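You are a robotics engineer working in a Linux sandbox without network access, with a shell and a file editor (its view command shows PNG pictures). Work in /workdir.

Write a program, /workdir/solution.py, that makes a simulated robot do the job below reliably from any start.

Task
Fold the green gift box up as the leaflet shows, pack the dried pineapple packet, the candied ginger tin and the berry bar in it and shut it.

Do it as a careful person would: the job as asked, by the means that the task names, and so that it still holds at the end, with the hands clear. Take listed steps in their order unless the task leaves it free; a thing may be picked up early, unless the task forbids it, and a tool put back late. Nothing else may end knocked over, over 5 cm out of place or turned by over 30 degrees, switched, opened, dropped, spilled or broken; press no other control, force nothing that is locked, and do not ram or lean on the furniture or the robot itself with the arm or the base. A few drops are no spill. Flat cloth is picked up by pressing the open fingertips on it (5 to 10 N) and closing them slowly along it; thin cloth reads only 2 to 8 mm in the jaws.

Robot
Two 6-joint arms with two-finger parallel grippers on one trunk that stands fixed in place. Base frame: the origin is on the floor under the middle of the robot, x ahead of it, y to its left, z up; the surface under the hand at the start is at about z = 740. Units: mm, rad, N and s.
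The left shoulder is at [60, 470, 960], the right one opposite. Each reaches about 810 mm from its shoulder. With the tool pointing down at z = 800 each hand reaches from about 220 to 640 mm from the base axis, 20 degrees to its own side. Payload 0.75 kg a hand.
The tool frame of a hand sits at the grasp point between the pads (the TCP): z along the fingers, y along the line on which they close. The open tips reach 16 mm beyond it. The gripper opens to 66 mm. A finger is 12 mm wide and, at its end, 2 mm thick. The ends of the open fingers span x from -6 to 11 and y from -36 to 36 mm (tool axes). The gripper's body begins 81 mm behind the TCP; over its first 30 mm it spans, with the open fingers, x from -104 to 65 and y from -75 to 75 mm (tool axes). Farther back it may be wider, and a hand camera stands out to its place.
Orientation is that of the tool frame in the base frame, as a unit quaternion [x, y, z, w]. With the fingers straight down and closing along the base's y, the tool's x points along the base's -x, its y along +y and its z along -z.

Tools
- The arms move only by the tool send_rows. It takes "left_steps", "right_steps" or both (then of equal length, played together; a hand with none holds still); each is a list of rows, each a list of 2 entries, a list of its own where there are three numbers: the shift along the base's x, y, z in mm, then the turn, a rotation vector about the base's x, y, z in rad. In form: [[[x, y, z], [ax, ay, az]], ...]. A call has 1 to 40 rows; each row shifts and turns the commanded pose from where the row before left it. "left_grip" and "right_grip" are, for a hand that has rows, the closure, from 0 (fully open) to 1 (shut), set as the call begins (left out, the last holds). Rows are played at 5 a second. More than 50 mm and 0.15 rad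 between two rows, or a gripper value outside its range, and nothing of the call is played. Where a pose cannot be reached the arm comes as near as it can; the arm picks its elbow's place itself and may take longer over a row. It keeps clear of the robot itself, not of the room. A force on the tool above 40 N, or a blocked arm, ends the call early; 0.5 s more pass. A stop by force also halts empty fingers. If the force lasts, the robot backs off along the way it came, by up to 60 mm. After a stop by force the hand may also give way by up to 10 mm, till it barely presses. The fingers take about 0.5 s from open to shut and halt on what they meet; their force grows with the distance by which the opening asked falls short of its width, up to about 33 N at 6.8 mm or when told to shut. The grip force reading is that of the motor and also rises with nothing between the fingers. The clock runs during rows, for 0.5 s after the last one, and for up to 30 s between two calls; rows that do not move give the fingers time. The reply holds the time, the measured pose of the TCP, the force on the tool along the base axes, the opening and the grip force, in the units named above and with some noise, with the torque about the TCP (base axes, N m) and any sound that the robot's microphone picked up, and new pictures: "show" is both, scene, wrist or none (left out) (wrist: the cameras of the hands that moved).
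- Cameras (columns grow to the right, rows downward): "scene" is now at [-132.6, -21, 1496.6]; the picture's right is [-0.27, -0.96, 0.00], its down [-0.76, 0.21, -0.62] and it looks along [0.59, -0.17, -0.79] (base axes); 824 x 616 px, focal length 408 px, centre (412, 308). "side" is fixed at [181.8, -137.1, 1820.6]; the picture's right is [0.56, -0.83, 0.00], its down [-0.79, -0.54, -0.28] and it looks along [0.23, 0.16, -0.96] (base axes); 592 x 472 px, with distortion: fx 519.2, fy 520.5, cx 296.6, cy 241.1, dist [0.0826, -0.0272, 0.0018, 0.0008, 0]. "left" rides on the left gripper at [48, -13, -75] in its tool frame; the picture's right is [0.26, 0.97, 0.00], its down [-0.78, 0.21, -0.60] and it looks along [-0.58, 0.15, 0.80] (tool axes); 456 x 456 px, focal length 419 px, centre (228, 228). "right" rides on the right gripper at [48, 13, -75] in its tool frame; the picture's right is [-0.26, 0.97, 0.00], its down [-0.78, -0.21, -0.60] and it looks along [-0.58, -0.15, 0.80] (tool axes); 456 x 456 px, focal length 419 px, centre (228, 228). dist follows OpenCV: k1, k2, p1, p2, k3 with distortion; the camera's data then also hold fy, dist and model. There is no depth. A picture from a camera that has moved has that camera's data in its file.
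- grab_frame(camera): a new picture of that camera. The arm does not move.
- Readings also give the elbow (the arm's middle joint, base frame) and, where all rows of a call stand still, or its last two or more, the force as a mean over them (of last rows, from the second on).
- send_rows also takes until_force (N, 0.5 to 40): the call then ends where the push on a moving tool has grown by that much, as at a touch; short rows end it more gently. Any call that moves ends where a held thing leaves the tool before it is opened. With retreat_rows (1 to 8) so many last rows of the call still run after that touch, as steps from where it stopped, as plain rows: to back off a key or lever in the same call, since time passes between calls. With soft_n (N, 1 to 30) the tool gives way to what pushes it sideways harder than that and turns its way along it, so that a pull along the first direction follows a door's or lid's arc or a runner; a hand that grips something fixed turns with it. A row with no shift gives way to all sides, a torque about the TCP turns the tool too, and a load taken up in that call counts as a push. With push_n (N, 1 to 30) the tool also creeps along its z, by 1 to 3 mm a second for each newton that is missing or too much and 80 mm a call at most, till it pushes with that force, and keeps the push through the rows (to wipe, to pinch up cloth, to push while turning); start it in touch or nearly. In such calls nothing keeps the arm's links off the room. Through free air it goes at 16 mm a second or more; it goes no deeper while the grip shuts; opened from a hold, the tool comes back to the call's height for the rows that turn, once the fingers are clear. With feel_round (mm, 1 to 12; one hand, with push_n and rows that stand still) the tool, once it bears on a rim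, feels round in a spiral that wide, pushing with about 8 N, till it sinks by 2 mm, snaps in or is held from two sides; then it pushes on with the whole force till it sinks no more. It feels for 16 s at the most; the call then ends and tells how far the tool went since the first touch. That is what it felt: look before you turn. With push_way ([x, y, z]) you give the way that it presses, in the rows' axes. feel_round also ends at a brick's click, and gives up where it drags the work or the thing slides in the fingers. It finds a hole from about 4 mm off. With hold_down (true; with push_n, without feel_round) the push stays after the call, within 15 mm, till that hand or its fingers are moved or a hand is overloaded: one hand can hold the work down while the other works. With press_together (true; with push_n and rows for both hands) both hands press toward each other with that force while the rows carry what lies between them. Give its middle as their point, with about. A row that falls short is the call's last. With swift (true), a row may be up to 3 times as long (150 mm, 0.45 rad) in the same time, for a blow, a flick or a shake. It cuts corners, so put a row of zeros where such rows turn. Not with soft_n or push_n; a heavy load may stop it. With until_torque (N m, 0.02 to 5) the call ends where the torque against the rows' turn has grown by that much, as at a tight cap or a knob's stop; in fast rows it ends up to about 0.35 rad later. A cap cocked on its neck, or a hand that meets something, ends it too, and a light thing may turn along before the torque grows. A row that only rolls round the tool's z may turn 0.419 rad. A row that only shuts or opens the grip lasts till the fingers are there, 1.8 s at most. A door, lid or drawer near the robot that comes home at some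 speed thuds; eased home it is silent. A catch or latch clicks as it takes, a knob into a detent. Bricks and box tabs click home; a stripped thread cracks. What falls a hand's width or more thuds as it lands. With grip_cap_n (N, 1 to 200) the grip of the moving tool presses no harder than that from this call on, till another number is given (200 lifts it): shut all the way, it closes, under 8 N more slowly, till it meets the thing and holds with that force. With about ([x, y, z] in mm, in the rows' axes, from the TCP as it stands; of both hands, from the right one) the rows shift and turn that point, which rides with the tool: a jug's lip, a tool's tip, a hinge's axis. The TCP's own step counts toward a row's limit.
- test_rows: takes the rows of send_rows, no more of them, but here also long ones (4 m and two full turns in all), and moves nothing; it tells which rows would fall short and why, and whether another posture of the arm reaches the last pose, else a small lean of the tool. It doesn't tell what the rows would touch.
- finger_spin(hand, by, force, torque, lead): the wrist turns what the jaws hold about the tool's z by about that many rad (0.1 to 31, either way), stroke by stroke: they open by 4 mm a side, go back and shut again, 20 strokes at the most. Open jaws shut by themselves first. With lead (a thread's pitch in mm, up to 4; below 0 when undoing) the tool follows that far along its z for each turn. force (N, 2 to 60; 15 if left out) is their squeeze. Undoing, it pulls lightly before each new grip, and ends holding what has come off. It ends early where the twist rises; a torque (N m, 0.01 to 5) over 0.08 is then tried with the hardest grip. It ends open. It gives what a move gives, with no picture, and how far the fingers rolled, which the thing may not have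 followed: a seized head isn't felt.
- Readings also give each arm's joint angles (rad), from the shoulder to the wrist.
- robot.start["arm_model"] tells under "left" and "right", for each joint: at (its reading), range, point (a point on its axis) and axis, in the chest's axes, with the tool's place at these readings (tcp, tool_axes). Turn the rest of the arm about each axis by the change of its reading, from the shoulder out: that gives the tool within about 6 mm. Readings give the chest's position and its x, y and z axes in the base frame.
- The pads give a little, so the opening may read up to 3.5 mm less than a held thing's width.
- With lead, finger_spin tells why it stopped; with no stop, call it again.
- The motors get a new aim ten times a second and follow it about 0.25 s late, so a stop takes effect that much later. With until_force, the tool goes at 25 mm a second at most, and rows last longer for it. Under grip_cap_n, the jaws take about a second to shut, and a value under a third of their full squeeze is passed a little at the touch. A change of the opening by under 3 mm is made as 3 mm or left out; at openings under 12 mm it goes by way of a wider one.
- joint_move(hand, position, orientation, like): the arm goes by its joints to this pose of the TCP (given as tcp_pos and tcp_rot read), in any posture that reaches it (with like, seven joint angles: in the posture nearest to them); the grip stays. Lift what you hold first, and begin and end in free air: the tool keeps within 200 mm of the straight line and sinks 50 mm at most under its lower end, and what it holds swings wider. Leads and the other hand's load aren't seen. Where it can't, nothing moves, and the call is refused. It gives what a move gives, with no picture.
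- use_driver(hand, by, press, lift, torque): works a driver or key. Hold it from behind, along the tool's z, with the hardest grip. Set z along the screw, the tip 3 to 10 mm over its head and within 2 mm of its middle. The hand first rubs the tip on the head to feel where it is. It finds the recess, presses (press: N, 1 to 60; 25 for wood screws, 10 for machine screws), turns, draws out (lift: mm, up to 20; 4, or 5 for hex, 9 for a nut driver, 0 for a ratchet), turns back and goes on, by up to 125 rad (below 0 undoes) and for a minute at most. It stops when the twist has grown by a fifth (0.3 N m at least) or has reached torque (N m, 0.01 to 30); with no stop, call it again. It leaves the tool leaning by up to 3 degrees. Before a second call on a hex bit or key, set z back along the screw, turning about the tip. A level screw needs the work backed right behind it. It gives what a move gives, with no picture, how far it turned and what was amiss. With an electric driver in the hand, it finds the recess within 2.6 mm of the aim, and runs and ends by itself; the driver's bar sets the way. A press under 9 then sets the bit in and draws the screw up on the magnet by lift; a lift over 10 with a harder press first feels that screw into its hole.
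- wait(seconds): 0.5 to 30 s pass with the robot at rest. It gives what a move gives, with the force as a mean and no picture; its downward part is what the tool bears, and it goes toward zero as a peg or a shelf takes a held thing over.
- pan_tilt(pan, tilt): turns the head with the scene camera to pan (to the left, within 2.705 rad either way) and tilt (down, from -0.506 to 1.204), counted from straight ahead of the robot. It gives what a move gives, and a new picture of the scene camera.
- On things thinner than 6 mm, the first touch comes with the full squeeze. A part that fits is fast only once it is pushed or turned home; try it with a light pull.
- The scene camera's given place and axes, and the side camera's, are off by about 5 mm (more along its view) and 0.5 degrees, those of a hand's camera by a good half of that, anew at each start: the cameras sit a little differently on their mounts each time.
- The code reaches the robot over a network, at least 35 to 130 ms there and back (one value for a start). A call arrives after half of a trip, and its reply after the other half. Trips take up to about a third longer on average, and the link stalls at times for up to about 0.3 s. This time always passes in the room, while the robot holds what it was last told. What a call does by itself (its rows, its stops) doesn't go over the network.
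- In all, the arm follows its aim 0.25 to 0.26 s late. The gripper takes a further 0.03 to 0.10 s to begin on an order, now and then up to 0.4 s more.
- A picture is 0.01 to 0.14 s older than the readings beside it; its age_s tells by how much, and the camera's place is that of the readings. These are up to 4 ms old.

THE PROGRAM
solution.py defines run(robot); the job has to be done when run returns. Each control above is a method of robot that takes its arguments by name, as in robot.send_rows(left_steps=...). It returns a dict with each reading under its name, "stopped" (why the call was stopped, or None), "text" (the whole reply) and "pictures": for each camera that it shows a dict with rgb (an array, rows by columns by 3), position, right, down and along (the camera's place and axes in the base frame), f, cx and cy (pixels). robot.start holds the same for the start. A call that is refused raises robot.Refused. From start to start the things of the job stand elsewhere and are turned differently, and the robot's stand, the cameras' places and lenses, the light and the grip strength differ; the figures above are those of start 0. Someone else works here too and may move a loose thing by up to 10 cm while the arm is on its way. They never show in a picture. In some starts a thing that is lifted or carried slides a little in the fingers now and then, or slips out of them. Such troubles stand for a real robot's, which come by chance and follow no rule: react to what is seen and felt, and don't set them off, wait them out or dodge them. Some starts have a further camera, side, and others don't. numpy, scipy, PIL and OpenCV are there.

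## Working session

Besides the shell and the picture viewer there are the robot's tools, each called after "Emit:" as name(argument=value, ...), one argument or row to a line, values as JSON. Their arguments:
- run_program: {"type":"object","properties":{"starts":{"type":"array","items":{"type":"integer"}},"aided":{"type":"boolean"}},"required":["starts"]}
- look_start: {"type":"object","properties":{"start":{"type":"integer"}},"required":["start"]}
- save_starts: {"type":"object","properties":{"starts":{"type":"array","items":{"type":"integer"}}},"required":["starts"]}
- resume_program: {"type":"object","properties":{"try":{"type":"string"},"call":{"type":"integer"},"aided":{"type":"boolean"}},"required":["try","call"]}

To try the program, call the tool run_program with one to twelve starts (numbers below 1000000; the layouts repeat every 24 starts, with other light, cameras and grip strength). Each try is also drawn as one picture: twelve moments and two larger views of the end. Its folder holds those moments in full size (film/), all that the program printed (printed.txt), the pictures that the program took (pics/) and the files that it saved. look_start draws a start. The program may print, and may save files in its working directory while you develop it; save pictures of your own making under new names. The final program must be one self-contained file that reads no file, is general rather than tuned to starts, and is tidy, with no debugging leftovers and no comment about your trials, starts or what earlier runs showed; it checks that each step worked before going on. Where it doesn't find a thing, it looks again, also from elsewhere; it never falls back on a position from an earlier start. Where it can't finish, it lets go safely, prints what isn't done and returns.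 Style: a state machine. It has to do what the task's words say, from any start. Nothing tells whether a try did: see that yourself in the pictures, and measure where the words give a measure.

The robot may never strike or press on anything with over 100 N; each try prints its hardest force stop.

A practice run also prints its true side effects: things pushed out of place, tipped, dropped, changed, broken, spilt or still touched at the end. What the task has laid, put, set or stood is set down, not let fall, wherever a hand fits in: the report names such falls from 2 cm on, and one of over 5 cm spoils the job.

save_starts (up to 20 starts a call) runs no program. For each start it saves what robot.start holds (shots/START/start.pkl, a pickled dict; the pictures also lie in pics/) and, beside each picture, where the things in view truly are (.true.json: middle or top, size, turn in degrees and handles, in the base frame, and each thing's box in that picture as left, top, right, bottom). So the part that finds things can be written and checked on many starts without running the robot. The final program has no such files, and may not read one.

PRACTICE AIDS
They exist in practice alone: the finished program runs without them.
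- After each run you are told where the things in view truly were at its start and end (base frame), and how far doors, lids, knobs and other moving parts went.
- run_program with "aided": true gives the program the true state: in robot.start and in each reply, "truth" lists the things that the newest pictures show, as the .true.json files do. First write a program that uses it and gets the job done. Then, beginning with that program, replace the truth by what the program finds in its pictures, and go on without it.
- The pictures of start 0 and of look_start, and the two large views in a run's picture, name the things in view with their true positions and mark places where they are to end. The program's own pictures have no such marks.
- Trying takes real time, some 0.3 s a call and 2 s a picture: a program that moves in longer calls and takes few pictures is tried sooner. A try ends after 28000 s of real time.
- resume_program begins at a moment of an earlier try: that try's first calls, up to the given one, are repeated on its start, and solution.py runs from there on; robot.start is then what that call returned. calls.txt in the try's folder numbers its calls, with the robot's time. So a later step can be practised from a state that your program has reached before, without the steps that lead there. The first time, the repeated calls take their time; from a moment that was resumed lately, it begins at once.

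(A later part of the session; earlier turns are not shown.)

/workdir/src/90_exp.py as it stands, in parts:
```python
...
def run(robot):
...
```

```bash
cd /workdir && cat src/49_lid.py src/50_job.py src/90_exp.py
```

```text
# ---------------------------------------------------------------- the lid

class Closer(Filler):
    """Folds the lid's flaps and shuts the box."""

    def raise_lid(self):
        """Swing the lid, which hangs out backward, upright with a finger behind it."""
        def behind(shape, off=0, x=60, force=0):
            angle = shape.angles["lid"]
            R = shape.tool(np.interp(angle, (-80, 0), (0, -5)), np.interp(angle, (-80, 0), (22, 28)))
            tip = shape.point(x, 170, -np.interp(angle, (-80, -40, 0), (19, 17, 8)) - off, "lid")
            return tip, R, force * shape.way(0, 0, 1, "lid")

        up = self.box.bending({"lid": 15}, step=8)
        down = up[-1].bending({"lid": -15}, step=8)
        self.hold_wall(LEFT, 45, 8)
        self.reach(RIGHT, *behind(up[0], 6, 100)[:2], 0)
        self.stroke(RIGHT, [behind(up[0], 6, 80), behind(up[0], 6)] + [behind(shape, force=1.5) for shape in up], rest=4)
        self.stroke(RIGHT, [behind(shape) for shape in down] + [behind(down[-1], 5, x) for x in (80, 105)])
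        self.box = self.box.bent({"lid": -11})
        self.leave(LEFT, 45)

    def bend_flap(self, name, panel, pinches, there, back):
        """Pinch a flap of the lid, take it through the keys there, let its crease set, and come back through the others."""
        there = self.box.bending(*there)
        back = there[-1].bending(*back)
        holder = self.swept(OTHER[name], [self.on_wall(self.box, OTHER[name], 45, 8)], 8)
        pinch = self.best_pinch(name, panel, pinches, there + back, holder)
        self.hold_wall(OTHER[name], 45, 8)
        self.take(name, self.box.pinch(panel, *pinch), 30)
        self.follow(name, panel, pinch, there)
        self.dwell(4)
        self.follow(name, panel, pinch, back)
        self.leave(name, 36)
        self.leave(OTHER[name], 45)

    def fold_wing(self, name):
        g, wing = SIGN[name], name + " wing"
        pinches = [(107.5 * g, 170, (-g * np.cos(pitch * DEG), -np.sin(pitch * DEG)), 0, flip)
                   for pitch in (60, 70, 80, 90) for flip in (1, -1)]
        self.bend_flap(name, wing, pinches, [{"lid": 0}, {wing: 158}], [{wing: 92}])
        self.box = self.box.bent({"lid": -11, wing: 86})

    def fold_tuck(self):
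        pinches = [(-42, 245, (slant, -1), 18, flip) for slant in (0, 0.15, 0.3, 0.5) for flip in (1, -1)]
        self.bend_flap(LEFT, "tuck", pinches, [{"lid": -10, "tuck": 30}, {"lid": -72, "tuck": 125}],
                       [{"lid": -45, "tuck": 85}, {"lid": -15, "tuck": 70}])

    def hold_rim(self, force=16, gap=7):
        """Press on the outer edge of the right wall, where the hand is clear of the closing lid."""
        R = self.box.tool(0, 45, 90)
        tip, load = self.box.point(86, 5, 51) + R[:, 2] * gap / 2, force * self.box.way(-0.22, 0, -1)
        self.reach(RIGHT, *backed((tip, R), 22), gap)
        self.slide(RIGHT, backed((tip, R), 6)[0])
        self.settle(RIGHT)
        self.stroke(RIGHT, [(tip, R, load * share) for share in (0, 0.3, 0.6, 1)], rest=2)

    def shut_lid(self, gap=38):
        """Bring the lid down with the tuck between the open fingers: one bends the tuck in, the other pushes the lid."""
        def finger_at(point, side, elevation, gap):
            R = rot(self.box.way(1, 0) * (90 - elevation) * DEG) @ self.box.tool(180, 78) @ rz(np.pi)
            return point - side * R[:, 1] * np.sign(R[:, 1] @ self.box.way(0, -1)) * gap / 2, R

        def on_tuck(shape, off=0, force=0):
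            lid, tuck = shape.angles["lid"], shape.angles["tuck"]
            elevation = min(180 - lid - np.arcsin(26 * np.sin(tuck * DEG) / gap) / DEG, np.interp(lid, (-10, 40), (70, 90)))
            return *finger_at(shape.point(15, 226.7, -1 - off, "tuck"), 1, elevation, gap), force * shape.way(0, 0, 1, "tuck")

        def on_lid(shape):
            lid = shape.angles["lid"]
            return (*finger_at(shape.point(15, 170, -1, "lid"), -1, np.interp(lid, (71, 90), (72, 80)), 62),
                    -UP * np.interp(lid, (73, 82, 92), (2, 3, 5)))

        self.hold_rim()
        self.reach(LEFT, *on_tuck(self.box, 16)[:2], gap)
        self.confirm_box()
        self.stroke(LEFT, [on_tuck(self.box, 8)])
        self.settle(LEFT)
        steps, first = [on_tuck(self.box, 3), on_tuck(self.box)], self.box.angles["tuck"]
        for lid, tuck, force in ((25, first, 0.5), (45, first + 10, 1), (50, 95, 1.75), (52, 116, 2.5), (71, 116, 2.5)):
            shapes = self.box.bending({"lid": lid, "tuck": tuck}, step=5)[1:]
            steps, self.box = steps + [on_tuck(shape, 0, force) for shape in shapes], shapes[-1]
        self.stroke(LEFT, steps, rest=2)
        self.grip(LEFT, 62)
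        self.stroke(LEFT, [on_lid(shape) for shape in self.box.bending({"lid": 92}, step=3)[1:]], rest=2)
        self.box = self.box.bent({"lid": 90, "tuck": 88})
        self.dwell(4)
        self.lift_off(LEFT, 50)
        self.stroke(RIGHT, unloaded([self.now(RIGHT), backed(self.now(RIGHT), 30)]))


# ---------------------------------------------------------------- the state machine

class Job(Closer):
    """Each state looks at the work, then either does one step and stays, or passes on to the state it returns."""

    VISITS = 20  # to one state, before the job is given up

    def __init__(self, robot):
        super().__init__(robot)
        self.locked = set()  # the side walls whose tabs are home
        self.failed = False  # whether the last step failed

    def astray(self, stage, distance, turn):
        """Whether the box is off its place for a stage. After a failed step, less is allowed."""
        miss, share = self.stage(stage) - self.box.place, 0.4 if self.failed else 1
        return np.linalg.norm(miss[:2]) > distance * share or abs(wrap(miss[2])) > turn * share * DEG

    def survey(self):
        """find the box, the goods and what else stands on the table"""
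        for name in HANDS:
            self.synchronise(name)
        self.park(*HANDS)
        scene = self.see_blank()
        found = {name: find_good(scene, name, (450, 50), 330) for name in SIZE}
        self.goods = {name: place for name, (score, place) in found.items() if score > GOOD_SCORE}
        self.bench = Bench([scene], self.box.place, self.goods)
        views = [scene] + self.calibrate_arm(LEFT) + self.calibrate_arm(RIGHT)
        self.bench = Bench(views, self.box.place, self.goods)
        views += [self.view_from_above(LEFT, spot) for spot in ((340, 330), (480, 330), (400, 170))]
        self.bench = Bench(views, self.box.place, self.goods)
        for name in SIZE:
            self.see_good(name)
        self.bench = Bench(views, self.box.place, self.goods)
        return self.align

    def align_step(self):
        """Clear the way or drag the blank on. Tells whether there was anything to do."""
        legs = self.route() if self.astray("flat", 12, 3) else [[self.box.place]]
        places = [place for leg in legs for place in leg]
        in_the_way = self.in_the_way(places)
        if in_the_way:
            self.make_room(in_the_way, places)
        elif len(places) > 1:
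            self.drag_blank(legs[0])
        return bool(in_the_way) or len(places) > 1

    def align(self):
        """bring the flat box to the work place"""
        self.find_unsure()
        self.park(*HANDS)
        self.see_blank()
        if self.align_step():
            return self.align
        for name in HANDS:
            self.calibrate_arm(name)
        return self.front_and_back

    def front_and_back(self):
        """fold the front and back walls up"""
        angles = self.look()
        if angles["front"] > 72 and angles["back"] > 62:
            return self.ears
        if angles["back"] < 40 and self.astray("flat", 25, 8):
            self.align_step()
        elif angles["back"] > 62:
            self.raise_front()
        elif angles[WING] < 17:
            self.scoop_wing()
        elif angles[WING] < 48:
            self.raise_wing()
        elif angles["front"] < 15:
            self.crease_front()
        else:
            self.raise_back()
        return self.front_and_back

    def next_ear(self):
        """The first ear that is not folded in yet."""
        ears = [(name, wall) for name in (RIGHT, LEFT) for wall in ("back", "front")]
        return next((ear for ear in ears if self.box.angles["%s %s ear" % ear] < 74), None)

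    def ears(self):
        """fold the four ears in"""
        self.look()
        if self.astray("walls", 22, 7):
            self.shift_by_front()
        elif self.next_ear():
            self.fold_ear(*self.next_ear())
        else:
            return self.sides
        return self.ears

    def stands(self, name):
        """Whether a side wall stays rolled over by itself."""
        angles = self.box.angles
        return angles[name + " outer"] > 78 and angles[name + " top"] + angles[name + " inner"] > 150

    def sides(self):
        """fold the side walls over the ears"""
        angles = self.look()
        self.locked &= {name for name in HANDS if self.stands(name)}
        name = next((name for name in (RIGHT, LEFT) if name not in self.locked), None)
        if name is None:
            return self.fill
        clicks = self.clicks
        if self.stands(name):
            self.press_side(name)
            self.locked.add(name)
        elif self.astray("walls", 22, 7):
            self.shift_by_front()
        elif angles[name + " outer"] < 14:
            self.crease_side(name)
        else:
            self.fold_side(name)
        if self.clicks > clicks:
            self.locked.add(name)
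        return self.sides

    def fill(self):
        """pack the goods"""
        self.look()
        if self.unsure:
            self.see_packed()
        self.find_unsure()
        missing = [name for name in SIZE if name not in self.packed]
        if not missing and not self.misplaced():
            return self.lid
        if self.astray("fill", 20, 8):
            self.shift_by_wall("fill")
        elif self.misplaced():
            self.nudge(self.misplaced())
        else:
            self.pack(missing[0])
        return self.fill

    def lid(self):
        """fold the lid's flaps and shut the box"""
        angles = self.look()
        if angles["lid"] > 84:
            return None
        if self.astray("lid", 14, 6):
            self.shift_by_wall("lid")
        elif angles["lid"] < -30:
            self.raise_lid()
        elif angles["right wing"] < 79:
            self.fold_wing(RIGHT)
        elif angles["left wing"] < 79:
            self.fold_wing(LEFT)
        elif angles["tuck"] < 50:
            self.fold_tuck()
        else:
            self.shut_lid()
        return self.lid

    def free_hands(self):
        """Set down what is being carried, let go of the card and draw both hands back."""
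        if self.in_hand:
            self.put_back()
        for name in HANDS:
            with contextlib.suppress(Failed):
                if self.arms[name].tip()[2] < TABLE + 200:
                    self.leave(name, 35, max(22, self.arms[name].gap + 8))

    def run(self):
        state, visits = self.survey, collections.Counter()
        while state is not None:
            visits[state] += 1
            if visits[state] > self.VISITS:
                print("Not done: could not", state.__doc__)
                return
            try:
                state, self.failed = state(), False
            except Failed as trouble:
                print("Trying again:", trouble)
                self.failed = True
                self.free_hands()


# ---- experiment helpers
import traceback, os
TRUE={'front wall':'front','back wall':'back','lid':'lid','tuck flap':'tuck'}
SHORT={'front':'F','back':'B','lid':'Lid','tuck':'Tk'}
for s_ in HANDS:
    for a_,b_,c_ in (('front ear','front ear','FE'),('back ear','back ear','BE'),('outer wall','outer','O'),('wall top','top','T'),('inner wall','inner','I'),('lid wing','wing','W')):
        TRUE[s_+' '+a_]=s_+' '+b_;SHORT[s_+' '+b_]=s_[0]+c_
def angle_text(A): return ' '.join('%s=%.0f'%(SHORT[n],A[n]) for n in CREASES if abs(A.get(n,0))>1.5)
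def truth_text(r):
    T=r.get('truth',[])
    return ' '.join(['~%d,%d,%d/%d/%d'%(*t['centre'],t['yaw'],t['tilt']) for t in T if t['name']=='green gift box']+[angle_text({TRUE[t['name'][15:]]:t['now'] for t in T if t['name'].startswith('green gift box') and 'now' in t})])
def good_name(n): return next((g for g,k in ((PACKET,'pineapple'),(TIN,'ginger'),(BAR,'berry')) if k in n),None)
class Spy:
    def __init__(s,robot): s.robot=robot; s.start=robot.start; s.Refused=robot.Refused; s.n=0; s.last=robot.start; s.keys=set(robot.start)|{'left_mean force','right_mean force'}; s.true={t['name']:t for t in robot.start.get('truth',[])}; s.job=None
    def __getattr__(s,name):
        f=getattr(s.robot,name)
        def call(**k):
            r=f(**k); s.last=r; s.n+=1
            for t in r.get('truth',[]): s.true[t['name']]=t
            for line in r['text'].split('\n'):
                if line.split(':')[0] not in s.keys and 'joints allow' not in line and 'stops so far' not in line and name!='grab_frame': trace('   TEXT',s.n,line[:160])
            if name=='send_rows' and s.job is not None:
                j=s.job
                for h in HANDS:
                    if h+'_steps' in k:
                        a=j.arms[h];a.read(r);B=(lambda p:np.round(j.box.local(p)+(0,0,CARD/2),1)) if j.box is not None else np.round
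                        print(s.n,[f.name for f in traceback.extract_stack()[:-1] if f.name not in('send','play','stroke','go','call','wrapped','run','exp','<module>')][-3:],h[0],B(a.tip(a.goal)),'is',B(a.tip()),'gap',a.gap,'F',np.round(rz(-j.box.place[2])@a.force) if j.box is not None else '',truth_text(r),file=j.detail,flush=True)
            return r
        return call
STEPS='scoop_wing raise_wing crease_front raise_back raise_front shift_by_front fold_ear crease_side fold_side press_side shift_by_wall pack nudge raise_lid fold_wing fold_tuck shut_lid drag_blank make_room draw_nearer free_hands calibrate_arm'.split()
def logged(n):
    def wrapped(s,*a,**k):
        trace('STEP',n,*[x for x in a if isinstance(x,str)],'call',s.robot.n);s.step=n+' '+' '.join(x for x in a if isinstance(x,str));s.stale=True
        try: return getattr(super(Lab,s),n)(*a,**k)
        except Failed as e:
            trace('FAILED',e,[f.name for f in traceback.extract_tb(e.__traceback__)][1:]);s.fails+=1
            if s.fails>s.max_fails: raise KeyboardInterrupt
            raise
    return wrapped
class Lab(Job):
    max_fails=3;until=None;use_truth=True
    def __init__(s,robot):
        _OUT[0]=open('out.txt','w');s.detail=open('detail.txt','w'); super().__init__(Spy(robot)); s.robot.job=s; s.shots=[]; s.gauge=None; s.step='';s.stale=True;s.fails=0;s.k=0
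    def play(s,goals,gaps=None,*a,**k):
        if s.box is not None:
            for h,g in goals.items():
                o=s.arms[OTHER[h]];A=s.arms[h];gap=(gaps or {}).get(h,A.gap);os_=o.surface();th=s.things()
                w={'hands':min(min(A.clearance(q,gap,os_)) for q in g[::2]),'fixed':min(A.headroom(q) for q in g),'things':min(A.clearance(q,gap,th)[0] for q in g[::2])}
                w={n:round(x) for n,x in w.items() if x<5}
                if w: trace('   NEAR',s.robot.n+1,h,w)
        super().play(goals,gaps,*a,**k)
    def true_place(s):
        t=s.robot.true['green gift box'];return vec(t['centre'][0],t['centre'][1],t['yaw']*DEG)
    def true_box(s):
        return Box(s.true_place()+s.gauge,{TRUE[n[15:]]:t['now'] for n,t in s.robot.true.items() if n.startswith('green gift box') and 'now' in t})
    def true_goods(s):
        return {good_name(n):np.r_[np.array(t['centre'][:2])+s.gauge[:2],t['centre'][2],t.get('yaw',0),t.get('tilt',0)] for n,t in s.robot.true.items() if good_name(n) and 'centre' in t}
    def see_blank(s):
        v=super().see_blank()
        if 'green gift box' in s.robot.true:
            s.gauge=s.box.place-s.true_place();s.gauge[2]=wrap(s.gauge[2]);trace('blank',s.box.place[:2],round(s.box.place[2]/DEG,1),'gauge',s.gauge[:2],round(s.gauge[2]/DEG,1))
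        return v
    def align(s):
        if s.box is not None and s.gauge is not None: s.keep()
        return super().align()
    def see_good(s,name):
        p=super().see_good(name);trace('  good',name,p[:2],round(p[2]/DEG),'true',s.true_goods().get(name) if s.gauge is not None else '');return p
    def record(s,kind,pics):
        s.shots.append(dict(kind=kind,step=s.step,n=s.robot.n,pics=pics,true=dict(s.robot.true),gauge=s.gauge,guess=(s.box.place,s.box.angles),arms={h:dict(a.__dict__) for h,a in s.arms.items()},goods=dict(s.goods),packed=dict(s.packed)))
    def look(s):
        if not s.stale: return s.box.angles
        for h in HANDS: s.travel(h,s.parked(h));
        for h in HANDS: s.travel(h,s.parked(h),OPEN,rest=3)
        pics={c:s.robot.grab_frame(camera=c)['pictures'][c] for c in ('scene',LEFT,RIGHT)}
        s.record('look',pics);s.box=s.true_box();s.stale=False
        trace('LOOK',s.box.place[:2],round(s.box.place[2]/DEG),angle_text(s.box.angles),*['%s:%s'%(g[:3],np.round(np.r_[to_local(p[:2],s.box.place),p[2:]])) for g,p in s.true_goods().items() if g in s.packed])
        s.keep()
        if s.until and s.until(s): raise KeyboardInterrupt
        return s.box.angles
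    def confirm_box(s):
        s.record('confirm',{'scene':s.robot.grab_frame(camera='scene')['pictures']['scene']})
        d=s.true_place()+s.gauge-s.box.place
        if np.linalg.norm(d[:2])>10 or abs(wrap(d[2]))>6*DEG: raise Failed('the box has moved %s'%d)
    def keep(s):
        d={k:v for k,v in s.__dict__.items() if k in('goods','packed','gauge','locked','clicks','unsure')}
        pickle.dump(dict(d=d,arms={h:dict(a.__dict__) for h,a in s.arms.items()},box=(s.box.place,s.box.angles),n=s.robot.n,true=s.robot.true),open('state_%d.pkl'%s.robot.n,'wb'))
        if not os.path.exists('bench.pkl'): pickle.dump(s.bench.__dict__,open('bench.pkl','wb'));trace('holder',s.bench.holder,'true',[t['centre'] for n,t in s.robot.true.items() if 'basil' in n])
    def load(s,run,n):
        d=pickle.load(open('/workdir/runs/%s/state_%d.pkl'%(run,n),'rb'));s.__dict__.update(d['d']);s.box=Box(*d['box']);s.robot.n=d['n'];s.robot.true=d['true'];s.stale=False
        s.bench=Bench.__new__(Bench);s.bench.__dict__.update(pickle.load(open('/workdir/runs/%s/bench.pkl'%run,'rb')))
        for h in HANDS: s.arms[h].__dict__.update(d['arms'][h])
    def run_from(s,state):
        s.survey=state;s.run()
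    def snap(s,tag,cams=('scene',)):
        for c in cams:
            p=s.robot.grab_frame(camera=c)['pictures'][c];im=p['rgb'][...,::-1]
            if c in('scene','side'):
                u,v=np.int32(View(p).project(s.box.point(0,30,30)));im=cv2.copyMakeBorder(im,200,200,200,200,0)[v+200-114:v+200+114,u+200-114:u+200+114];im=cv2.resize(im,None,fx=2,fy=2,interpolation=cv2.INTER_CUBIC)
            cv2.imwrite('s%02d_%s.png'%(s.k,tag),cv2.convertScaleAbs(im,alpha=1.35));s.k+=1
for n_ in STEPS: setattr(Lab,n_,logged(n_))
def run(robot):
    if 'left' not in robot.start.get('pictures',{}) or 'right' not in robot.start['pictures']:
        st=pickle.load(open('/workdir/shots/12/start.pkl','rb'));robot.start.update({k:v for k,v in st.items() if k not in robot.start or k=='pictures'})
    s=Lab(robot);t0=time.time()
    try: exp(s)
    except (Exception,KeyboardInterrupt):
        e=sys.exc_info();trace('ABORT',repr(e[1])[:200],[(f.name,f.lineno) for f in traceback.extract_tb(e[2])][1:] if e[0] is not KeyboardInterrupt else '')
    trace('END calls',s.robot.n,'real',round(time.time()-t0),'cpu',round(time.process_time()))
    pickle.dump(s.shots,open('shots.pkl','wb'))
```

```bash
cd /workdir && cat mk.sh log.sh det.sh ed.py off.py dry.py | head -150 && ./mk.sh <<'E'
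def exp(s): s.max_fails=5;s.run()
E
```

```text
#!/bin/bash
cd /workdir; cat src/[0-5]*.py src/90_exp.py - > solution.py; python3 -m py_compile solution.py
#!/bin/bash
# log.sh run [pattern]   (run may end with $ for an exact name)
cd /workdir; P="${1%\$}"; [ "$P" = "$1" ] && L=$(ls -d runs/${P}*) || L=runs/$P
for D in $L; do echo "== $D"; grep -vE "${2:-^$}" $D/out.txt | sed -E 's/np.float64\(([-0-9]+\.[0-9]{0,2})[0-9e-]*\)/\1/g' | cut -c1-${W:-200}; done
#!/bin/bash
# det.sh rundir from to
awk -v a=$2 -v b=$3 '$1>=a && $1<=b' /workdir/runs/$1/detail.txt | sed -E "s/[']//g; s/ +/ /g; s/\[ /[/g; s/ \]/]/g" | cut -c1-${W:-220}
def sub(f,a,b,n=1):
    import glob
    f=glob.glob('/workdir/src/'+f+'*')[0] if '/' not in f else f
    s=open(f).read(); assert a in s,(f,a); open(f,'w').write(s.replace(a,b,n))
def redef(f,name,text):
    """replace a method or function by name"""
    import glob,re
    f=glob.glob('/workdir/src/'+f+'*')[0];L=open(f).read().split('\n')
    i=next(k for k,l in enumerate(L) if re.match(r'\s*def %s\('%name,l));ind=len(L[i])-len(L[i].lstrip())
    j=next((k for k in range(i+1,len(L)) if L[k].strip() and len(L[k])-len(L[k].lstrip())<=ind),len(L))
    while not L[j-1].strip(): j-=1
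    new=text.strip('\n').split('\n') if text.strip() else []
    if not new and j<len(L) and not L[j].strip(): j+=1
    open(f,'w').write('\n'.join(L[:i]+new+L[j:]))
# offline Lab from a saved state
import sys,os,pickle,time
_a=sys.argv;sys.argv=['x'];exec(open('/workdir/dry.py').read().split('find_good=lambda')[0]);sys.argv=_a
def offline(run,n):
    s=Dry(Fake());_OUT[0]=None;s.load(run,n);return s
def benchmap(s,extra=None):
    b=s.bench;im=np.full((400,760,3),255,np.uint8)
    P=lambda p:np.int32(np.column_stack([(560-p[:,1])*.62,(780-p[:,0])*.62]))
    for (u,v),z in zip(P(b.points),b.points[:,2]): cv2.circle(im,(u,v),2,[int(max(0,220-(z-740)*1.5))]*3,-1)
    for n in PANELS: cv2.polylines(im,[P(s.box.outline(n))],True,(0,150,0))
    for n,c in ((PACKET,(220,180,0)),(TIN,(255,100,0)),(BAR,(200,0,100))):
        if n in s.goods: cv2.fillPoly(im,[P(to_table(SHAPE[n],s.goods[n]))],c)
    if extra is not None:
        for u,v in P(extra): cv2.circle(im,(u,v),1,(0,0,255),-1)
    cv2.line(im,P(vec(b.near_edge,500)[None])[0],P(vec(b.near_edge,-500)[None])[0],(0,0,0));return im
import json
def load_pic(path):
    d=json.load(open(path[:-4]+'.json'));d['rgb']=cv2.imread(path)[...,::-1].copy();return d
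def survey_views(run):
    n=min(int(f.split('_')[-1][:-4]) for f in glob.glob('/workdir/runs/%s/state_*'%run));s=offline(run,n);V=[]
    for f in sorted(glob.glob('/workdir/runs/%s/pics/*.png'%run)):
        k,c=os.path.basename(f)[:-4].split('_')
        if 0<int(k)<=n and c!='side':
            p=load_pic(f);V.append(View(p,None if c=='scene' else s.arms[c].camera(p)))
    return s,V
# kinematic dry run over layouts: python3 dry.py [-v] k...
import sys,os,pickle,time
exec(open('/workdir/lib.py').read());exec(open('/workdir/src/90_exp.py').read());os.makedirs('/tmp/dry',exist_ok=True);os.chdir('/tmp/dry')
LAY=pickle.load(open('/workdir/layouts.pkl','rb'))
class Fake:
    start=pickle.load(open('/workdir/shots/12/start.pkl','rb'));Refused=KeyError
    def wait(s,**k): return s.start
class Dry(Lab):
    max_fails=0
    def send(s,commands,gaps=None,*a,**k):
        for h in commands: s.arms[h].q=s.arms[h].goal;s.arms[h].command=commands[h][-1]
        for h,g in (gaps or {}).items(): s.arms[h].gap=g if g else (5.6 if 'hold_wall' in [f.name for f in traceback.extract_stack()] else 1)
        s.robot.n+=1
    def note(s,r): return r
    def synchronise(s,h): pass
    def see_blank(s): pass
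    def see_good(s,n): s.unsure.discard(n);return s.goods[n]
    def see_packed(s):
        for n in list(s.unsure):
            p=s.goods[n];l=np.r_[to_local(p[:2],s.box.place),p[2]-s.box.place[2]]
            if abs(l[:2]).max()<70: s.packed[n]=l;s.goods.pop(n);s.unsure.discard(n)
    def calibrate_arm(s,h): pass
    def check_held(s,n): pass
    def hand_view(s,*a): return None
    def confirm_box(s): pass
    def press_side(s,h): super().press_side(h);s.clicks+=1
    def look(s): s.park(*HANDS);return s.box.angles
    def fold_side(s,h): super().fold_side(h)
    def raise_front(s): super().raise_front();s.box=s.box.bent({'front':88})
find_good=lambda v,n,p,r:(1,p)
for k in [int(a) if a.isdigit() and len(a)<3 else a for a in sys.argv[1:] if a[0]!='-']:
    if isinstance(k,str): exec(open('/workdir/off.py').read().split('sys.argv=_a')[1]);o,V=survey_views(k);LAY=dict(enumerate(LAY)) if isinstance(LAY,list) else LAY;k=100+int(k.split('start')[1]);LAY[k]=(Bench(V,o.box.place,o.goods).__dict__,o.box.place,o.goods)
    s=Dry(Fake());_OUT[0]=open('log%d.txt'%k,'w');t0=time.time()
    s.bench=Bench.__new__(Bench);s.bench.__dict__.update(LAY[k][0]);s.box=Box(LAY[k][1]);s.goods=dict(LAY[k][2])
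    for h in HANDS: s.arms[h].q=s.arms[h].goal=s.parked(h)
    try: s.run_from(s.align)
    except KeyboardInterrupt: pass
    L=open('log%d.txt'%k).read().split('\n')
    if '-v' in sys.argv: print('\n'.join(L))
    else: print(k,'calls',s.robot.n,'t',round(time.time()-t0),' '.join(l.split()[1][:4] for l in L if l.split()[1:2] and l.split()[1] in('drag_blank','make_room','draw_nearer')),'|',*[l for l in L if 'FAILED' in l],'NEAR',sum('NEAR' in l for l in L),flush=True)
    if '-m' in sys.argv: pickle.dump(dict(box=(s.box.place,s.box.angles),goods=s.goods,packed=s.packed,q={h:a.goal for h,a in s.arms.items()}),open('end%d.pkl'%k,'wb'))
```

Emit:
run_program(
  starts=[9,0,3,18],
  aided=true,
)

```text
start 9: the program ran to its end; ended at 1608 s after 755 calls; force stops 0; side effects: none; picture: runs/079_start9/film.png
truly, at the start (base frame, mm): green gift box middle [409.0, -41.0, 741.0], turned 170.0 degrees; dried pineapple packet middle [307.0, 228.0, 753.0], turned -5.0 degrees; green gift box inside top [408.0, -45.0, 742.0], turned 170.0 degrees; candied ginger tin middle [433.0, 268.0, 753.0], turned -8.0 degrees; berry bar middle [522.0, 284.0, 750.0], turned -50.0 degrees; lamp post middle [581.0, 398.0, 835.0], turned -90.0 degrees; green gift box right outer wall middle [299.0, -23.0, 741.0], turned to -0.0 degrees (shut 90.0, open 0.0); green gift box right front ear middle [317.0, 49.0, 741.0], turned to -0.0 degrees (shut 90.0, open 0.0); green gift box right wall top middle [272.0, -18.0, 741.0], turned to -0.0 degrees (shut 90.0, open 0.0); green gift box front wall middle [421.0, 33.0, 741.0], turned to 0.0 degrees (shut 90.0, open 0.0); chard marker middle [415.0, 425.0, 775.0], turned -90.0 degrees; green gift box right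 back ear middle [293.0, -97.0, 741.0], turned to 0.0 degrees (shut 90.0, open 0.0); kale marker middle [465.0, 425.0, 775.0], turned -90.0 degrees; green gift box right inner wall middle [246.0, -14.0, 741.0], turned to -0.0 degrees (shut 90.0, open 0.0); green gift box back wall middle [396.0, -116.0, 741.0], turned to -0.0 degrees (shut 90.0, open 0.0); lamp post middle [581.0, 452.0, 835.0], turned -90.0 degrees
truly, at the end (base frame, mm): green gift box middle [394.0, 11.0, 741.0], turned -150.0 degrees; dried pineapple packet middle [428.0, 32.0, 755.0], turned 29.0 degrees; green gift box inside top [396.0, 7.0, 742.0], turned -150.0 degrees; candied ginger tin middle [349.0, -16.0, 755.0], turned -160.0 degrees; berry bar middle [389.0, 4.0, 752.0], turned 29.0 degrees; green gift box right lid wing middle [367.0, -121.0, 811.0], turned to 52.5 degrees (shut 90.0, open 0.0); filler cap middle [330.0, 390.0, 749.0], turned -90.0 degrees; chard marker middle [415.0, 425.0, 775.0], turned -90.0 degrees; green gift box tuck flap middle [478.0, -139.0, 804.0], turned to 0.3 degrees (shut 90.0, open 0.0); vent cap middle [470.0, -375.0, 750.0], turned -90.0 degrees; level float middle [325.0, 465.0, 781.0], turned -90.0 degrees; kale marker middle [465.0, 425.0, 775.0], turned -90.0 degrees; green gift box front wall middle [369.0, 55.0, 766.0], turned to 90.1 degrees (shut 90.0, open 0.0); green gift box lid middle [444.0, -77.0, 796.0], turned to -83.4 degrees (shut 90.0, open 0.0); green gift box right wall top middle [321.0, -31.0, 791.0], turned to 83.9 degrees (shut 90.0, open 0.0); green gift box left front ear middle [452.0, 77.0, 764.0], turned to 89.4 degrees (shut 90.0, open 0.0)
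truly, parts that move: green gift box right outer wall turns from 90 (shut) to 0 (open) degrees: -0 at the start, -1.1 to 89.8 on the way, 89.5 at the end; green gift box right front ear turns from 90 (shut) to 0 (open) degrees: -0 at the start, -23 to 149.6 on the way, 89.4 at the end; green gift box right wall top turns from 90 (shut) to 0 (open) degrees: -0 at the start, -0.6 to 90.5 on the way, 83.9 at the end; green gift box front wall turns from 90 (shut) to 0 (open) degrees: 0 at the start, -0.1 to 150.9 on the way, 90.1 at the end; green gift box right back ear turns from 90 (shut) to 0 (open) degrees: 0 at the start, -14.9 to 153.5 on the way, 89.4 at the end; green gift box right inner wall turns from 90 (shut) to 0 (open) degrees: -0 at the start, -0 to 108.4 on the way, 95.2 at the end; green gift box back wall turns from 90 (shut) to 0 (open) degrees: -0 at the start, -3.3 to 144.9 on the way, 89.5 at the end; green gift box right lid wing turns from 90 (shut) to 0 (open) degrees: 0 at the start, 0 to 131.4 on the way, 52.5 at the end
Trying again: the right hand does not reach [315.  21. 799.]
Trying again: the right hand does not reach [309.  12. 799.]
Trying again: the right hand does not reach [309.  12. 799.]
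Trying again: the right hand does not reach [309.  12. 799.]
Trying again: the right hand does not reach [309.  12. 799.]

start 0: the program ran to its end; ended at 2214 s after 1072 calls; force stops 0; side effects: none; picture: runs/079_start0/film.png
truly, at the start (base frame, mm): green gift box middle [401.0, -179.0, 741.0], turned 171.0 degrees; dried pineapple packet middle [274.0, 81.0, 753.0], turned 158.0 degrees; green gift box inside top [400.0, -183.0, 742.0], turned 171.0 degrees; candied ginger tin middle [413.0, 166.0, 753.0], turned -12.0 degrees; berry bar middle [552.0, 23.0, 750.0], turned 62.0 degrees; green gift box back wall middle [388.0, -254.0, 741.0], turned to -0.0 degrees (shut 90.0, open 0.0); green gift box lid middle [376.0, -328.0, 741.0], turned to -0.0 degrees (shut 90.0, open 0.0); green gift box left back ear middle [493.0, -269.0, 741.0], turned to 0.0 degrees (shut 90.0, open 0.0); green gift box left lid wing middle [471.0, -345.0, 741.0], turned to 0.0 degrees (shut 90.0, open 0.0); green gift box tuck flap middle [365.0, -398.0, 741.0], turned to -0.0 degrees (shut 90.0, open 0.0); green gift box left outer wall middle [510.0, -197.0, 741.0], turned to -0.0 degrees (shut 90.0, open 0.0); green gift box right lid wing middle [282.0, -314.0, 741.0], turned to 0.0 degrees (shut 90.0, open 0.0); green gift box right back ear middle [285.0, -235.0, 741.0], turned to 0.0 degrees (shut 90.0, open 0.0); green gift box left wall top middle [537.0, -201.0, 741.0], turned to -0.0 degrees (shut 90.0, open 0.0); chard marker middle [365.0, 275.0, 775.0], turned -90.0 degrees; green gift box left inner wall middle [564.0, -206.0, 741.0], turned to -0.0 degrees (shut 90.0, open 0.0)
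truly, at the end (base frame, mm): green gift box middle [378.0, -18.0, 741.0], turned -90.0 degrees; dried pineapple packet middle [274.0, 81.0, 753.0], turned 158.0 degrees; green gift box inside top [382.0, -18.0, 742.0], turned -90.0 degrees; candied ginger tin middle [264.0, 175.0, 753.0], turned 169.0 degrees; berry bar middle [487.0, 176.0, 750.0], turned 91.0 degrees; green gift box front wall middle [324.0, -18.0, 765.0], turned to 82.1 degrees (shut 90.0, open 0.0); green gift box right front ear middle [346.0, -102.0, 767.0], turned to 88.1 degrees (shut 90.0, open 0.0); green gift box right inner wall middle [378.0, -113.0, 796.0], turned to 76.0 degrees (shut 90.0, open 0.0); green gift box right wall top middle [378.0, -134.0, 783.0], turned to 26.0 degrees (shut 90.0, open 0.0); green gift box right outer wall middle [378.0, -119.0, 761.0], turned to 53.2 degrees (shut 90.0, open 0.0); green gift box right back ear middle [414.0, -102.0, 769.0], turned to 89.5 degrees (shut 90.0, open 0.0); green gift box left front ear middle [346.0, 66.0, 767.0], turned to 87.2 degrees (shut 90.0, open 0.0); green gift box back wall middle [435.0, -18.0, 765.0], turned to 75.9 degrees (shut 90.0, open 0.0); green gift box left back ear middle [413.0, 66.0, 769.0], turned to 88.7 degrees (shut 90.0, open 0.0); green gift box left outer wall middle [378.0, 93.0, 741.0], turned to 0.2 degrees (shut 90.0, open 0.0); green gift box lid middle [491.0, -18.0, 783.0], turned to -83.3 degrees (shut 90.0, open 0.0)
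truly, parts that move: green gift box back wall turns from 90 (shut) to 0 (open) degrees: -0 at the start, -3.6 to 142.8 on the way, 75.9 at the end; green gift box lid turns from 90 (shut) to 0 (open) degrees: -0 at the start, -85.5 to 10.3 on the way, -83.3 at the end; green gift box left back ear turns from 90 (shut) to 0 (open) degrees: 0 at the start, -10.5 to 151.3 on the way, 88.7 at the end; green gift box left lid wing turns from 90 (shut) to 0 (open) degrees: 0 at the start, -1 to 0.5 on the way, -0.5 at the end; green gift box tuck flap turns from 90 (shut) to 0 (open) degrees: -0 at the start, -0.5 to 0.6 on the way, 0.1 at the end; green gift box left outer wall turns from 90 (shut) to 0 (open) degrees: -0 at the start, -0.2 to 2.8 on the way, 0.2 at the end; green gift box right lid wing turns from 90 (shut) to 0 (open) degrees: 0 at the start, 0 to 107.1 on the way, 53.9 at the end; green gift box right back ear turns from 90 (shut) to 0 (open) degrees: 0 at the start, -10.5 to 153.2 on the way, 89.5 at the end
Trying again: a move fell short: stopped in row 3 (right hand): the held thing left the tool; the commanded pose is now the measured one
Not done: could not fold the side walls over the ears

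start 3: the program ran to its end; ended at 1667 s after 716 calls; force stops 0; side effects: none; picture: runs/079_start3/film.png
truly, at the start (base frame, mm): green gift box middle [401.0, -45.0, 741.0], turned -129.0 degrees; dried pineapple packet middle [550.0, 142.0, 753.0], turned -151.0 degrees; green gift box inside top [404.0, -48.0, 742.0], turned -129.0 degrees; candied ginger tin middle [443.0, 284.0, 753.0], turned 6.0 degrees; berry bar middle [624.0, 274.0, 750.0], turned -106.0 degrees; green gift box front wall middle [343.0, 3.0, 741.0], turned to 0.0 degrees (shut 90.0, open 0.0); chard marker middle [415.0, 375.0, 775.0], turned -90.0 degrees; green gift box right front ear middle [277.0, -79.0, 741.0], turned to -0.0 degrees (shut 90.0, open 0.0); green gift box right outer wall middle [330.0, -131.0, 741.0], turned to -0.0 degrees (shut 90.0, open 0.0); filler cap middle [330.0, 340.0, 749.0], turned -90.0 degrees; kale marker middle [465.0, 375.0, 775.0], turned -90.0 degrees; green gift box right wall top middle [313.0, -152.0, 741.0], turned to -0.0 degrees (shut 90.0, open 0.0); green gift box back wall middle [460.0, -93.0, 741.0], turned to -0.0 degrees (shut 90.0, open 0.0); green gift box left front ear middle [411.0, 83.0, 741.0], turned to -0.0 degrees (shut 90.0, open 0.0); green gift box right back ear middle [391.0, -174.0, 741.0], turned to 0.0 degrees (shut 90.0, open 0.0); green gift box left outer wall middle [472.0, 41.0, 741.0], turned to -0.0 degrees (shut 90.0, open 0.0)
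truly, at the end (base frame, mm): green gift box middle [369.0, 41.0, 741.0], turned -91.0 degrees; dried pineapple packet middle [370.0, 78.0, 755.0], turned 89.0 degrees; green gift box inside top [373.0, 41.0, 742.0], turned -91.0 degrees; candied ginger tin middle [369.0, -7.0, 755.0], turned -130.0 degrees; berry bar middle [574.0, 233.0, 750.0], turned -105.0 degrees; green gift box left wall top middle [370.0, 124.0, 791.0], turned to 91.2 degrees (shut 90.0, open 0.0); filler cap middle [330.0, 340.0, 749.0], turned -90.0 degrees; chard marker middle [415.0, 375.0, 775.0], turned -90.0 degrees; green gift box left front ear middle [340.0, 125.0, 765.0], turned to 89.4 degrees (shut 90.0, open 0.0); green gift box left outer wall middle [370.0, 127.0, 766.0], turned to 89.5 degrees (shut 90.0, open 0.0); green gift box left lid wing middle [369.0, 119.0, 771.0], turned to 88.8 degrees (shut 90.0, open 0.0); green gift box left inner wall middle [370.0, 122.0, 767.0], turned to 88.0 degrees (shut 90.0, open 0.0); green gift box left back ear middle [398.0, 124.0, 764.0], turned to 89.4 degrees (shut 90.0, open 0.0); level float middle [325.0, 415.0, 781.0], turned -90.0 degrees; kale marker middle [465.0, 375.0, 775.0], turned -90.0 degrees; green gift box lid middle [369.0, 41.0, 789.0], turned to 91.5 degrees (shut 90.0, open 0.0)
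truly, parts that move: green gift box front wall turns from 90 (shut) to 0 (open) degrees: 0 at the start, 0 to 152.3 on the way, 89.4 at the end; green gift box right front ear turns from 90 (shut) to 0 (open) degrees: -0 at the start, -26.8 to 150.6 on the way, 89.4 at the end; green gift box right outer wall turns from 90 (shut) to 0 (open) degrees: -0 at the start, -0.6 to 90.5 on the way, 89.5 at the end; green gift box right wall top turns from 90 (shut) to 0 (open) degrees: -0 at the start, -0.7 to 96.9 on the way, 95.3 at the end; green gift box back wall turns from 90 (shut) to 0 (open) degrees: -0 at the start, -3.3 to 144.6 on the way, 90.9 at the end; green gift box left front ear turns from 90 (shut) to 0 (open) degrees: -0 at the start, -26.8 to 152.1 on the way, 89.4 at the end; green gift box right back ear turns from 90 (shut) to 0 (open) degrees: 0 at the start, -14.1 to 151.7 on the way, 89.4 at the end; green gift box left outer wall turns from 90 (shut) to 0 (open) degrees: -0 at the start, -1.6 to 90.6 on the way, 89.5 at the end
Trying again: a move fell short: out of reach

start 18: the program ran to its end; ended at 1370 s after 562 calls; force stops 0; side effects: none; picture: runs/079_start18/film.png
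truly, at the start (base frame, mm): green gift box middle [463.0, -220.0, 741.0], turned 156.0 degrees; dried pineapple packet middle [432.0, -48.0, 753.0], turned 87.0 degrees; green gift box inside top [461.0, -223.0, 742.0], turned 156.0 degrees; candied ginger tin middle [415.0, 159.0, 753.0], turned -85.0 degrees; berry bar middle [603.0, 177.0, 750.0], turned 98.0 degrees; filler cap middle [380.0, 240.0, 749.0], turned -90.0 degrees; green gift box right inner wall middle [312.0, -153.0, 741.0], turned to -0.0 degrees (shut 90.0, open 0.0); green gift box right wall top middle [336.0, -164.0, 741.0], turned to -0.0 degrees (shut 90.0, open 0.0); green gift box right outer wall middle [361.0, -175.0, 741.0], turned to -0.0 degrees (shut 90.0, open 0.0); green gift box right front ear middle [396.0, -109.0, 741.0], turned to -0.0 degrees (shut 90.0, open 0.0); green gift box right back ear middle [336.0, -245.0, 741.0], turned to 0.0 degrees (shut 90.0, open 0.0); chard marker middle [465.0, 275.0, 775.0], turned -90.0 degrees; level float middle [375.0, 315.0, 781.0], turned -90.0 degrees; kale marker middle [515.0, 275.0, 775.0], turned -90.0 degrees; green gift box front wall middle [493.0, -150.0, 741.0], turned to 0.0 degrees (shut 90.0, open 0.0); green gift box right lid wing middle [314.0, -321.0, 741.0], turned to 0.0 degrees (shut 90.0, open 0.0)
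truly, at the end (base frame, mm): green gift box middle [397.0, 9.0, 741.0], turned -151.0 degrees; dried pineapple packet middle [431.0, 33.0, 755.0], turned 29.0 degrees; green gift box inside top [399.0, 6.0, 742.0], turned -151.0 degrees; candied ginger tin middle [373.0, -36.0, 755.0], turned 76.0 degrees; berry bar middle [603.0, 177.0, 750.0], turned 98.0 degrees; level float middle [375.0, 315.0, 781.0], turned -90.0 degrees; green gift box right lid wing middle [370.0, -123.0, 811.0], turned to 53.8 degrees (shut 90.0, open 0.0); filler cap middle [380.0, 240.0, 749.0], turned -90.0 degrees; chard marker middle [465.0, 275.0, 775.0], turned -90.0 degrees; green gift box tuck flap middle [481.0, -142.0, 802.0], turned to 0.4 degrees (shut 90.0, open 0.0); kale marker middle [515.0, 275.0, 775.0], turned -90.0 degrees; green gift box lid middle [447.0, -80.0, 796.0], turned to -83.8 degrees (shut 90.0, open 0.0); green gift box front wall middle [373.0, 54.0, 766.0], turned to 89.2 degrees (shut 90.0, open 0.0); green gift box right wall top middle [324.0, -32.0, 791.0], turned to 85.0 degrees (shut 90.0, open 0.0); green gift box right back ear middle [339.0, -57.0, 765.0], turned to 89.4 degrees (shut 90.0, open 0.0); basil marker middle [565.0, 275.0, 775.0], turned -90.0 degrees
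truly, parts that move: green gift box right inner wall turns from 90 (shut) to 0 (open) degrees: -0 at the start, -0 to 107.3 on the way, 94.1 at the end; green gift box right wall top turns from 90 (shut) to 0 (open) degrees: -0 at the start, -0.5 to 89.4 on the way, 85 at the end; green gift box right outer wall turns from 90 (shut) to 0 (open) degrees: -0 at the start, -1.5 to 90 on the way, 89.5 at the end; green gift box right front ear turns from 90 (shut) to 0 (open) degrees: -0 at the start, -22 to 150.3 on the way, 89.4 at the end; green gift box right back ear turns from 90 (shut) to 0 (open) degrees: 0 at the start, -17.8 to 152.9 on the way, 89.4 at the end; green gift box front wall turns from 90 (shut) to 0 (open) degrees: 0 at the start, 0 to 150.6 on the way, 89.2 at the end; green gift box right lid wing turns from 90 (shut) to 0 (open) degrees: 0 at the start, 0 to 125.5 on the way, 53.8 at the end; green gift box lid turns from 90 (shut) to 0 (open) degrees: -0 at the start, -85.7 to 11.2 on the way, -83.8 at the end
Trying again: a move fell short: stopped in row 4 (left hand): the held thing left the tool; the commanded pose is now the measured one
Trying again: a move fell short: out of reach
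Trying again: the right hand does not reach [306.   9. 799.]
Trying again: the right hand does not reach [306.   9. 799.]
Trying again: the right hand does not reach [306.   9. 799.]
```

```bash
cd /workdir && W=170 ./log.sh 079_start9 'calib|drag |take|pinch|TEXT|blank|good ' | tail -22;  W=170 ./log.sh 079_start0 'calib|drag |take|pinch|blank|good ' | sed -n '22,50p'
```

```text
  packed ginger tin 0.45 [56.03  1.99] 152
  packed berry bar 0.62 [7.58 3.53] 362
STEP nudge ginger tin call 721
STEP free_hands call 721
LOOK [409.85  19.33] -152 F=90 B=90 Lid=-84 lFE=89 lBE=89 lO=90 lT=96 lI=84 rFE=89 rBE=89 rW=53 rO=90 rT=84 rI=95 pin:[-40.  -2. 755.  29.   0.] gin:[  57.    2.  755. -1
STEP shift_by_wall fill call 725
LOOK [403.85  11.33] -151 F=90 B=90 Lid=-83 lFE=89 lBE=89 lO=90 lT=96 lI=84 rFE=89 rBE=89 rW=52 rO=90 rT=84 rI=95 pin:[-40.  -2. 755.  29.   0.] gin:[  52.    2.  755. -1
STEP nudge ginger tin call 743
STEP free_hands call 743
LOOK [403.85  11.33] -151 F=90 B=90 Lid=-83 lFE=89 lBE=89 lO=90 lT=96 lI=84 rFE=89 rBE=89 rW=52 rO=90 rT=84 rI=95 pin:[-40.  -2. 755.  29.   0.] gin:[  52.    2.  755. -1
STEP nudge ginger tin call 746
STEP free_hands call 746
LOOK [403.85  11.33] -151 F=90 B=90 Lid=-83 lFE=89 lBE=89 lO=90 lT=96 lI=84 rFE=89 rBE=89 rW=52 rO=90 rT=84 rI=95 pin:[-40.  -2. 755.  29.   0.] gin:[  52.    2.  755. -1
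STEP nudge ginger tin call 749
STEP free_hands call 749
LOOK [403.85  11.33] -151 F=90 B=90 Lid=-83 lFE=89 lBE=89 lO=90 lT=96 lI=84 rFE=89 rBE=89 rW=52 rO=90 rT=84 rI=95 pin:[-40.  -2. 755.  29.   0.] gin:[  52.    2.  755. -1
STEP nudge ginger tin call 752
STEP free_hands call 752
LOOK [403.85  11.33] -151 F=90 B=90 Lid=-83 lFE=89 lBE=89 lO=90 lT=96 lI=84 rFE=89 rBE=89 rW=52 rO=90 rT=84 rI=95 pin:[-40.  -2. 755.  29.   0.] gin:[  52.    2.  755. -1
STEP nudge ginger tin call 755
ABORT KeyboardInterrupt() 
END calls 755 real 702 cpu 47
LOOK [381.45 -11.41] -91 F=87 B=77 Lid=-79 lFE=-7 rFE=-7 rBE=90 rW=56
STEP fold_ear right front call 267
LOOK [381.45 -11.41] -91 F=87 B=76 Lid=-79 lFE=-7 rFE=89 rBE=90 rW=56
STEP fold_ear left back call 290
LOOK [382.45 -11.41] -91 F=87 B=77 Lid=-80 lFE=-7 lBE=89 rFE=88 rBE=90 rW=56
STEP fold_ear left front call 313
LOOK [382.45 -13.41] -92 F=88 B=76 Lid=-80 lFE=89 lBE=89 rFE=88 rBE=90 rW=56
STEP crease_side right call 336
LOOK [384.45 -14.41] -93 F=88 B=75 Lid=-80 lFE=89 lBE=89 rFE=88 rBE=89 rW=56 rO=24
STEP fold_side right call 353
LOOK [381.45 -18.41] -95 F=87 B=77 Lid=-81 lFE=88 lBE=89 rFE=89 rBE=89 rW=55 rO=51 rT=41 rI=68
STEP fold_side right call 396
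   TEXT 409 stopped in row 2 (right hand): the held thing left the tool; the commanded pose is now the measured one
LOOK [379.45 -20.41] -99 F=86 B=77 Lid=-82 lFE=88 lBE=89 rFE=89 rBE=89 rW=55 rO=52 rT=30 rI=74
STEP shift_by_front call 443
LOOK [381.45 -12.41] -91 F=86 B=76 Lid=-82 lFE=88 lBE=89 rFE=89 rBE=89 rW=55 rO=52 rT=30 rI=74
STEP fold_side right call 458
   TEXT 469 stopped in row 3 (right hand): the held thing left the tool; the commanded pose is now the measured one
LOOK [379.45 -14.41] -92 F=86 B=77 Lid=-82 lFE=88 lBE=89 rFE=89 rBE=89 rW=55 rO=52 rT=26 rI=75
STEP fold_side right call 502
   TEXT 514 stopped in row 3 (right hand): the held thing left the tool; the commanded pose is now the measured one
LOOK [377.45 -16.41] -94 F=85 B=77 Lid=-82 lFE=88 lBE=89 rFE=88 rBE=89 rW=55 rO=53 rT=26 rI=76
STEP fold_side right call 547
   TEXT 560 stopped in row 3 (right hand): the held thing left the tool; the commanded pose is now the measured one
   TEXT 566 stopped in row 3 (right hand): the held thing left the tool; the commanded pose is now the measured one
FAILED a move fell short: stopped in row 3 (right hand): the held thing left the tool; the commanded pose is now the measured one ['fold_side', 'lean_back', 'follow', 'st
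STEP free_hands call 568
   TEXT 578 heard: thud
LOOK [ 288.45 -277.41] -23 F=84 B=75 Lid=-82 lFE=88 lBE=88 lO=2 rFE=88 rBE=89 rW=55 rO=88 rT=33 rI=76
```

```bash
cd /workdir && W=190 ./log.sh 079_start3 'calib|drag |take|pinch|TEXT|blank' | awk '/STEP shift_by_wall/{f=1} f' | cut -c1-60,150-260 | head -32;  W=250 ./log.sh 079_start18 'calib|take|pinch|blank|LOOK' | awk '/STEP shift_by_wall/{f=1} f' | head -40
```

```text
STEP shift_by_wall fill call 471
LOOK [389.58  11.05] -151 F=91 B=89 Lid=-82 lFE=89 lBE=89 lO
STEP pack pineapple packet call 486
  good pineapple packet [550.  137.9] 28 true [ 548.58  139.
LOOK [388.58  12.05] -151 F=91 B=89 Lid=-82 lFE=89 lBE=89 lO
  packed pineapple packet 0.74 [-41.66   2.44] 361
STEP pack ginger tin call 507
  good ginger tin [443.4 281.6] 0 true [441.58 281.05 753.  
LOOK [388.58  12.05] -151 F=91 B=89 Lid=-82 lFE=89 lBE=89 lO
  packed pineapple packet 0.73 [-41.66   2.44] 359
  packed ginger tin 0.86 [46.29  0.69] 151
STEP pack berry bar call 532
  good berry bar [624.1 268.7] 253 true [ 622.58  271.05  75
STEP draw_nearer berry bar call 533
LOOK [388.58  12.05] -151 F=91 B=89 Lid=-82 lFE=89 lBE=89 lO[ 47.   1. 755. 171.   0.]
  packed pineapple packet 0.75 [-41.66   2.44] 359
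  packed ginger tin 0.86 [46.29  0.69] 151
  packed berry bar 0.49 [43.18 12.3 ] 210
STEP shift_by_wall lid call 544
   NEAR 545 right {'hands': -29}
STEP free_hands call 547
   NEAR 548 left {'hands': -9}
   NEAR 550 left {'hands': -4}
   NEAR 551 right {'hands': 1}
   NEAR 553 right {'hands': 0}
LOOK [388.58  12.05] -151 F=91 B=89 Lid=-82 lFE=89 lBE=89 lO[ 47.   1. 755. 171.   0.] ber:[-267. -10
STEP shift_by_wall lid call 559
LOOK [367.58  39.05] -91 F=91 B=89 Lid=-82 lFE=89 lBE=89 lO=  48.    2.  755. -129.    0.] ber:[-193.
STEP raise_lid call 576
LOOK [367.58  37.05] -91 F=90 B=91 Lid=-8 lFE=89 lBE=89 lO=9 46.    2.  755. -128.    0.] ber:[-195. 
STEP fold_wing right call 596
LOOK [367.58  36.05] -92 F=90 B=91 Lid=-9 Tk=-11 lFE=89 lBE= gin:[  47.    1.  755. -130.    0.] ber:
STEP shift_by_wall fill call 461
STEP pack pineapple packet call 476
  good pineapple packet [491.  170.8] 328 true [494.57 169.07 753.   147.     0.  ]
  packed pineapple packet 0.71 [-40.22   0.79] 359
STEP pack ginger tin call 496
  good ginger tin [413.5 352.5] 0 true [419.57 352.07 753.   -55.     0.  ]
   TEXT 512 stopped in row 4 (left hand): the held thing left the tool; the commanded pose is now the measured one
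FAILED a move fell short: stopped in row 4 (left hand): the held thing left the tool; the commanded pose is now the measured one ['pack', 'stroke', 'play', 'play', 'send']
STEP free_hands call 514
  packed pineapple packet 0.72 [-38.74  -4.93] 360
  packed ginger tin 0.53 [44.13 27.26] 152
STEP shift_by_wall fill call 525
   NEAR 526 right {'hands': -31}
   TEXT 526 right hand out of reach, approached as far as the arm can: row 22 (row 22: the arm would meet the other arm; short by 16.0 mm and 0.105 rad)
STEP free_hands call 528
   NEAR 529 right {'hands': 0}
   NEAR 531 right {'hands': -2}
   NEAR 532 left {'hands': 2}
STEP shift_by_wall fill call 537
STEP nudge pineapple packet call 553
STEP free_hands call 553
STEP nudge pineapple packet call 556
STEP free_hands call 556
STEP nudge pineapple packet call 559
STEP free_hands call 559
STEP nudge pineapple packet call 562
ABORT KeyboardInterrupt() 
END calls 562 real 581 cpu 51
```

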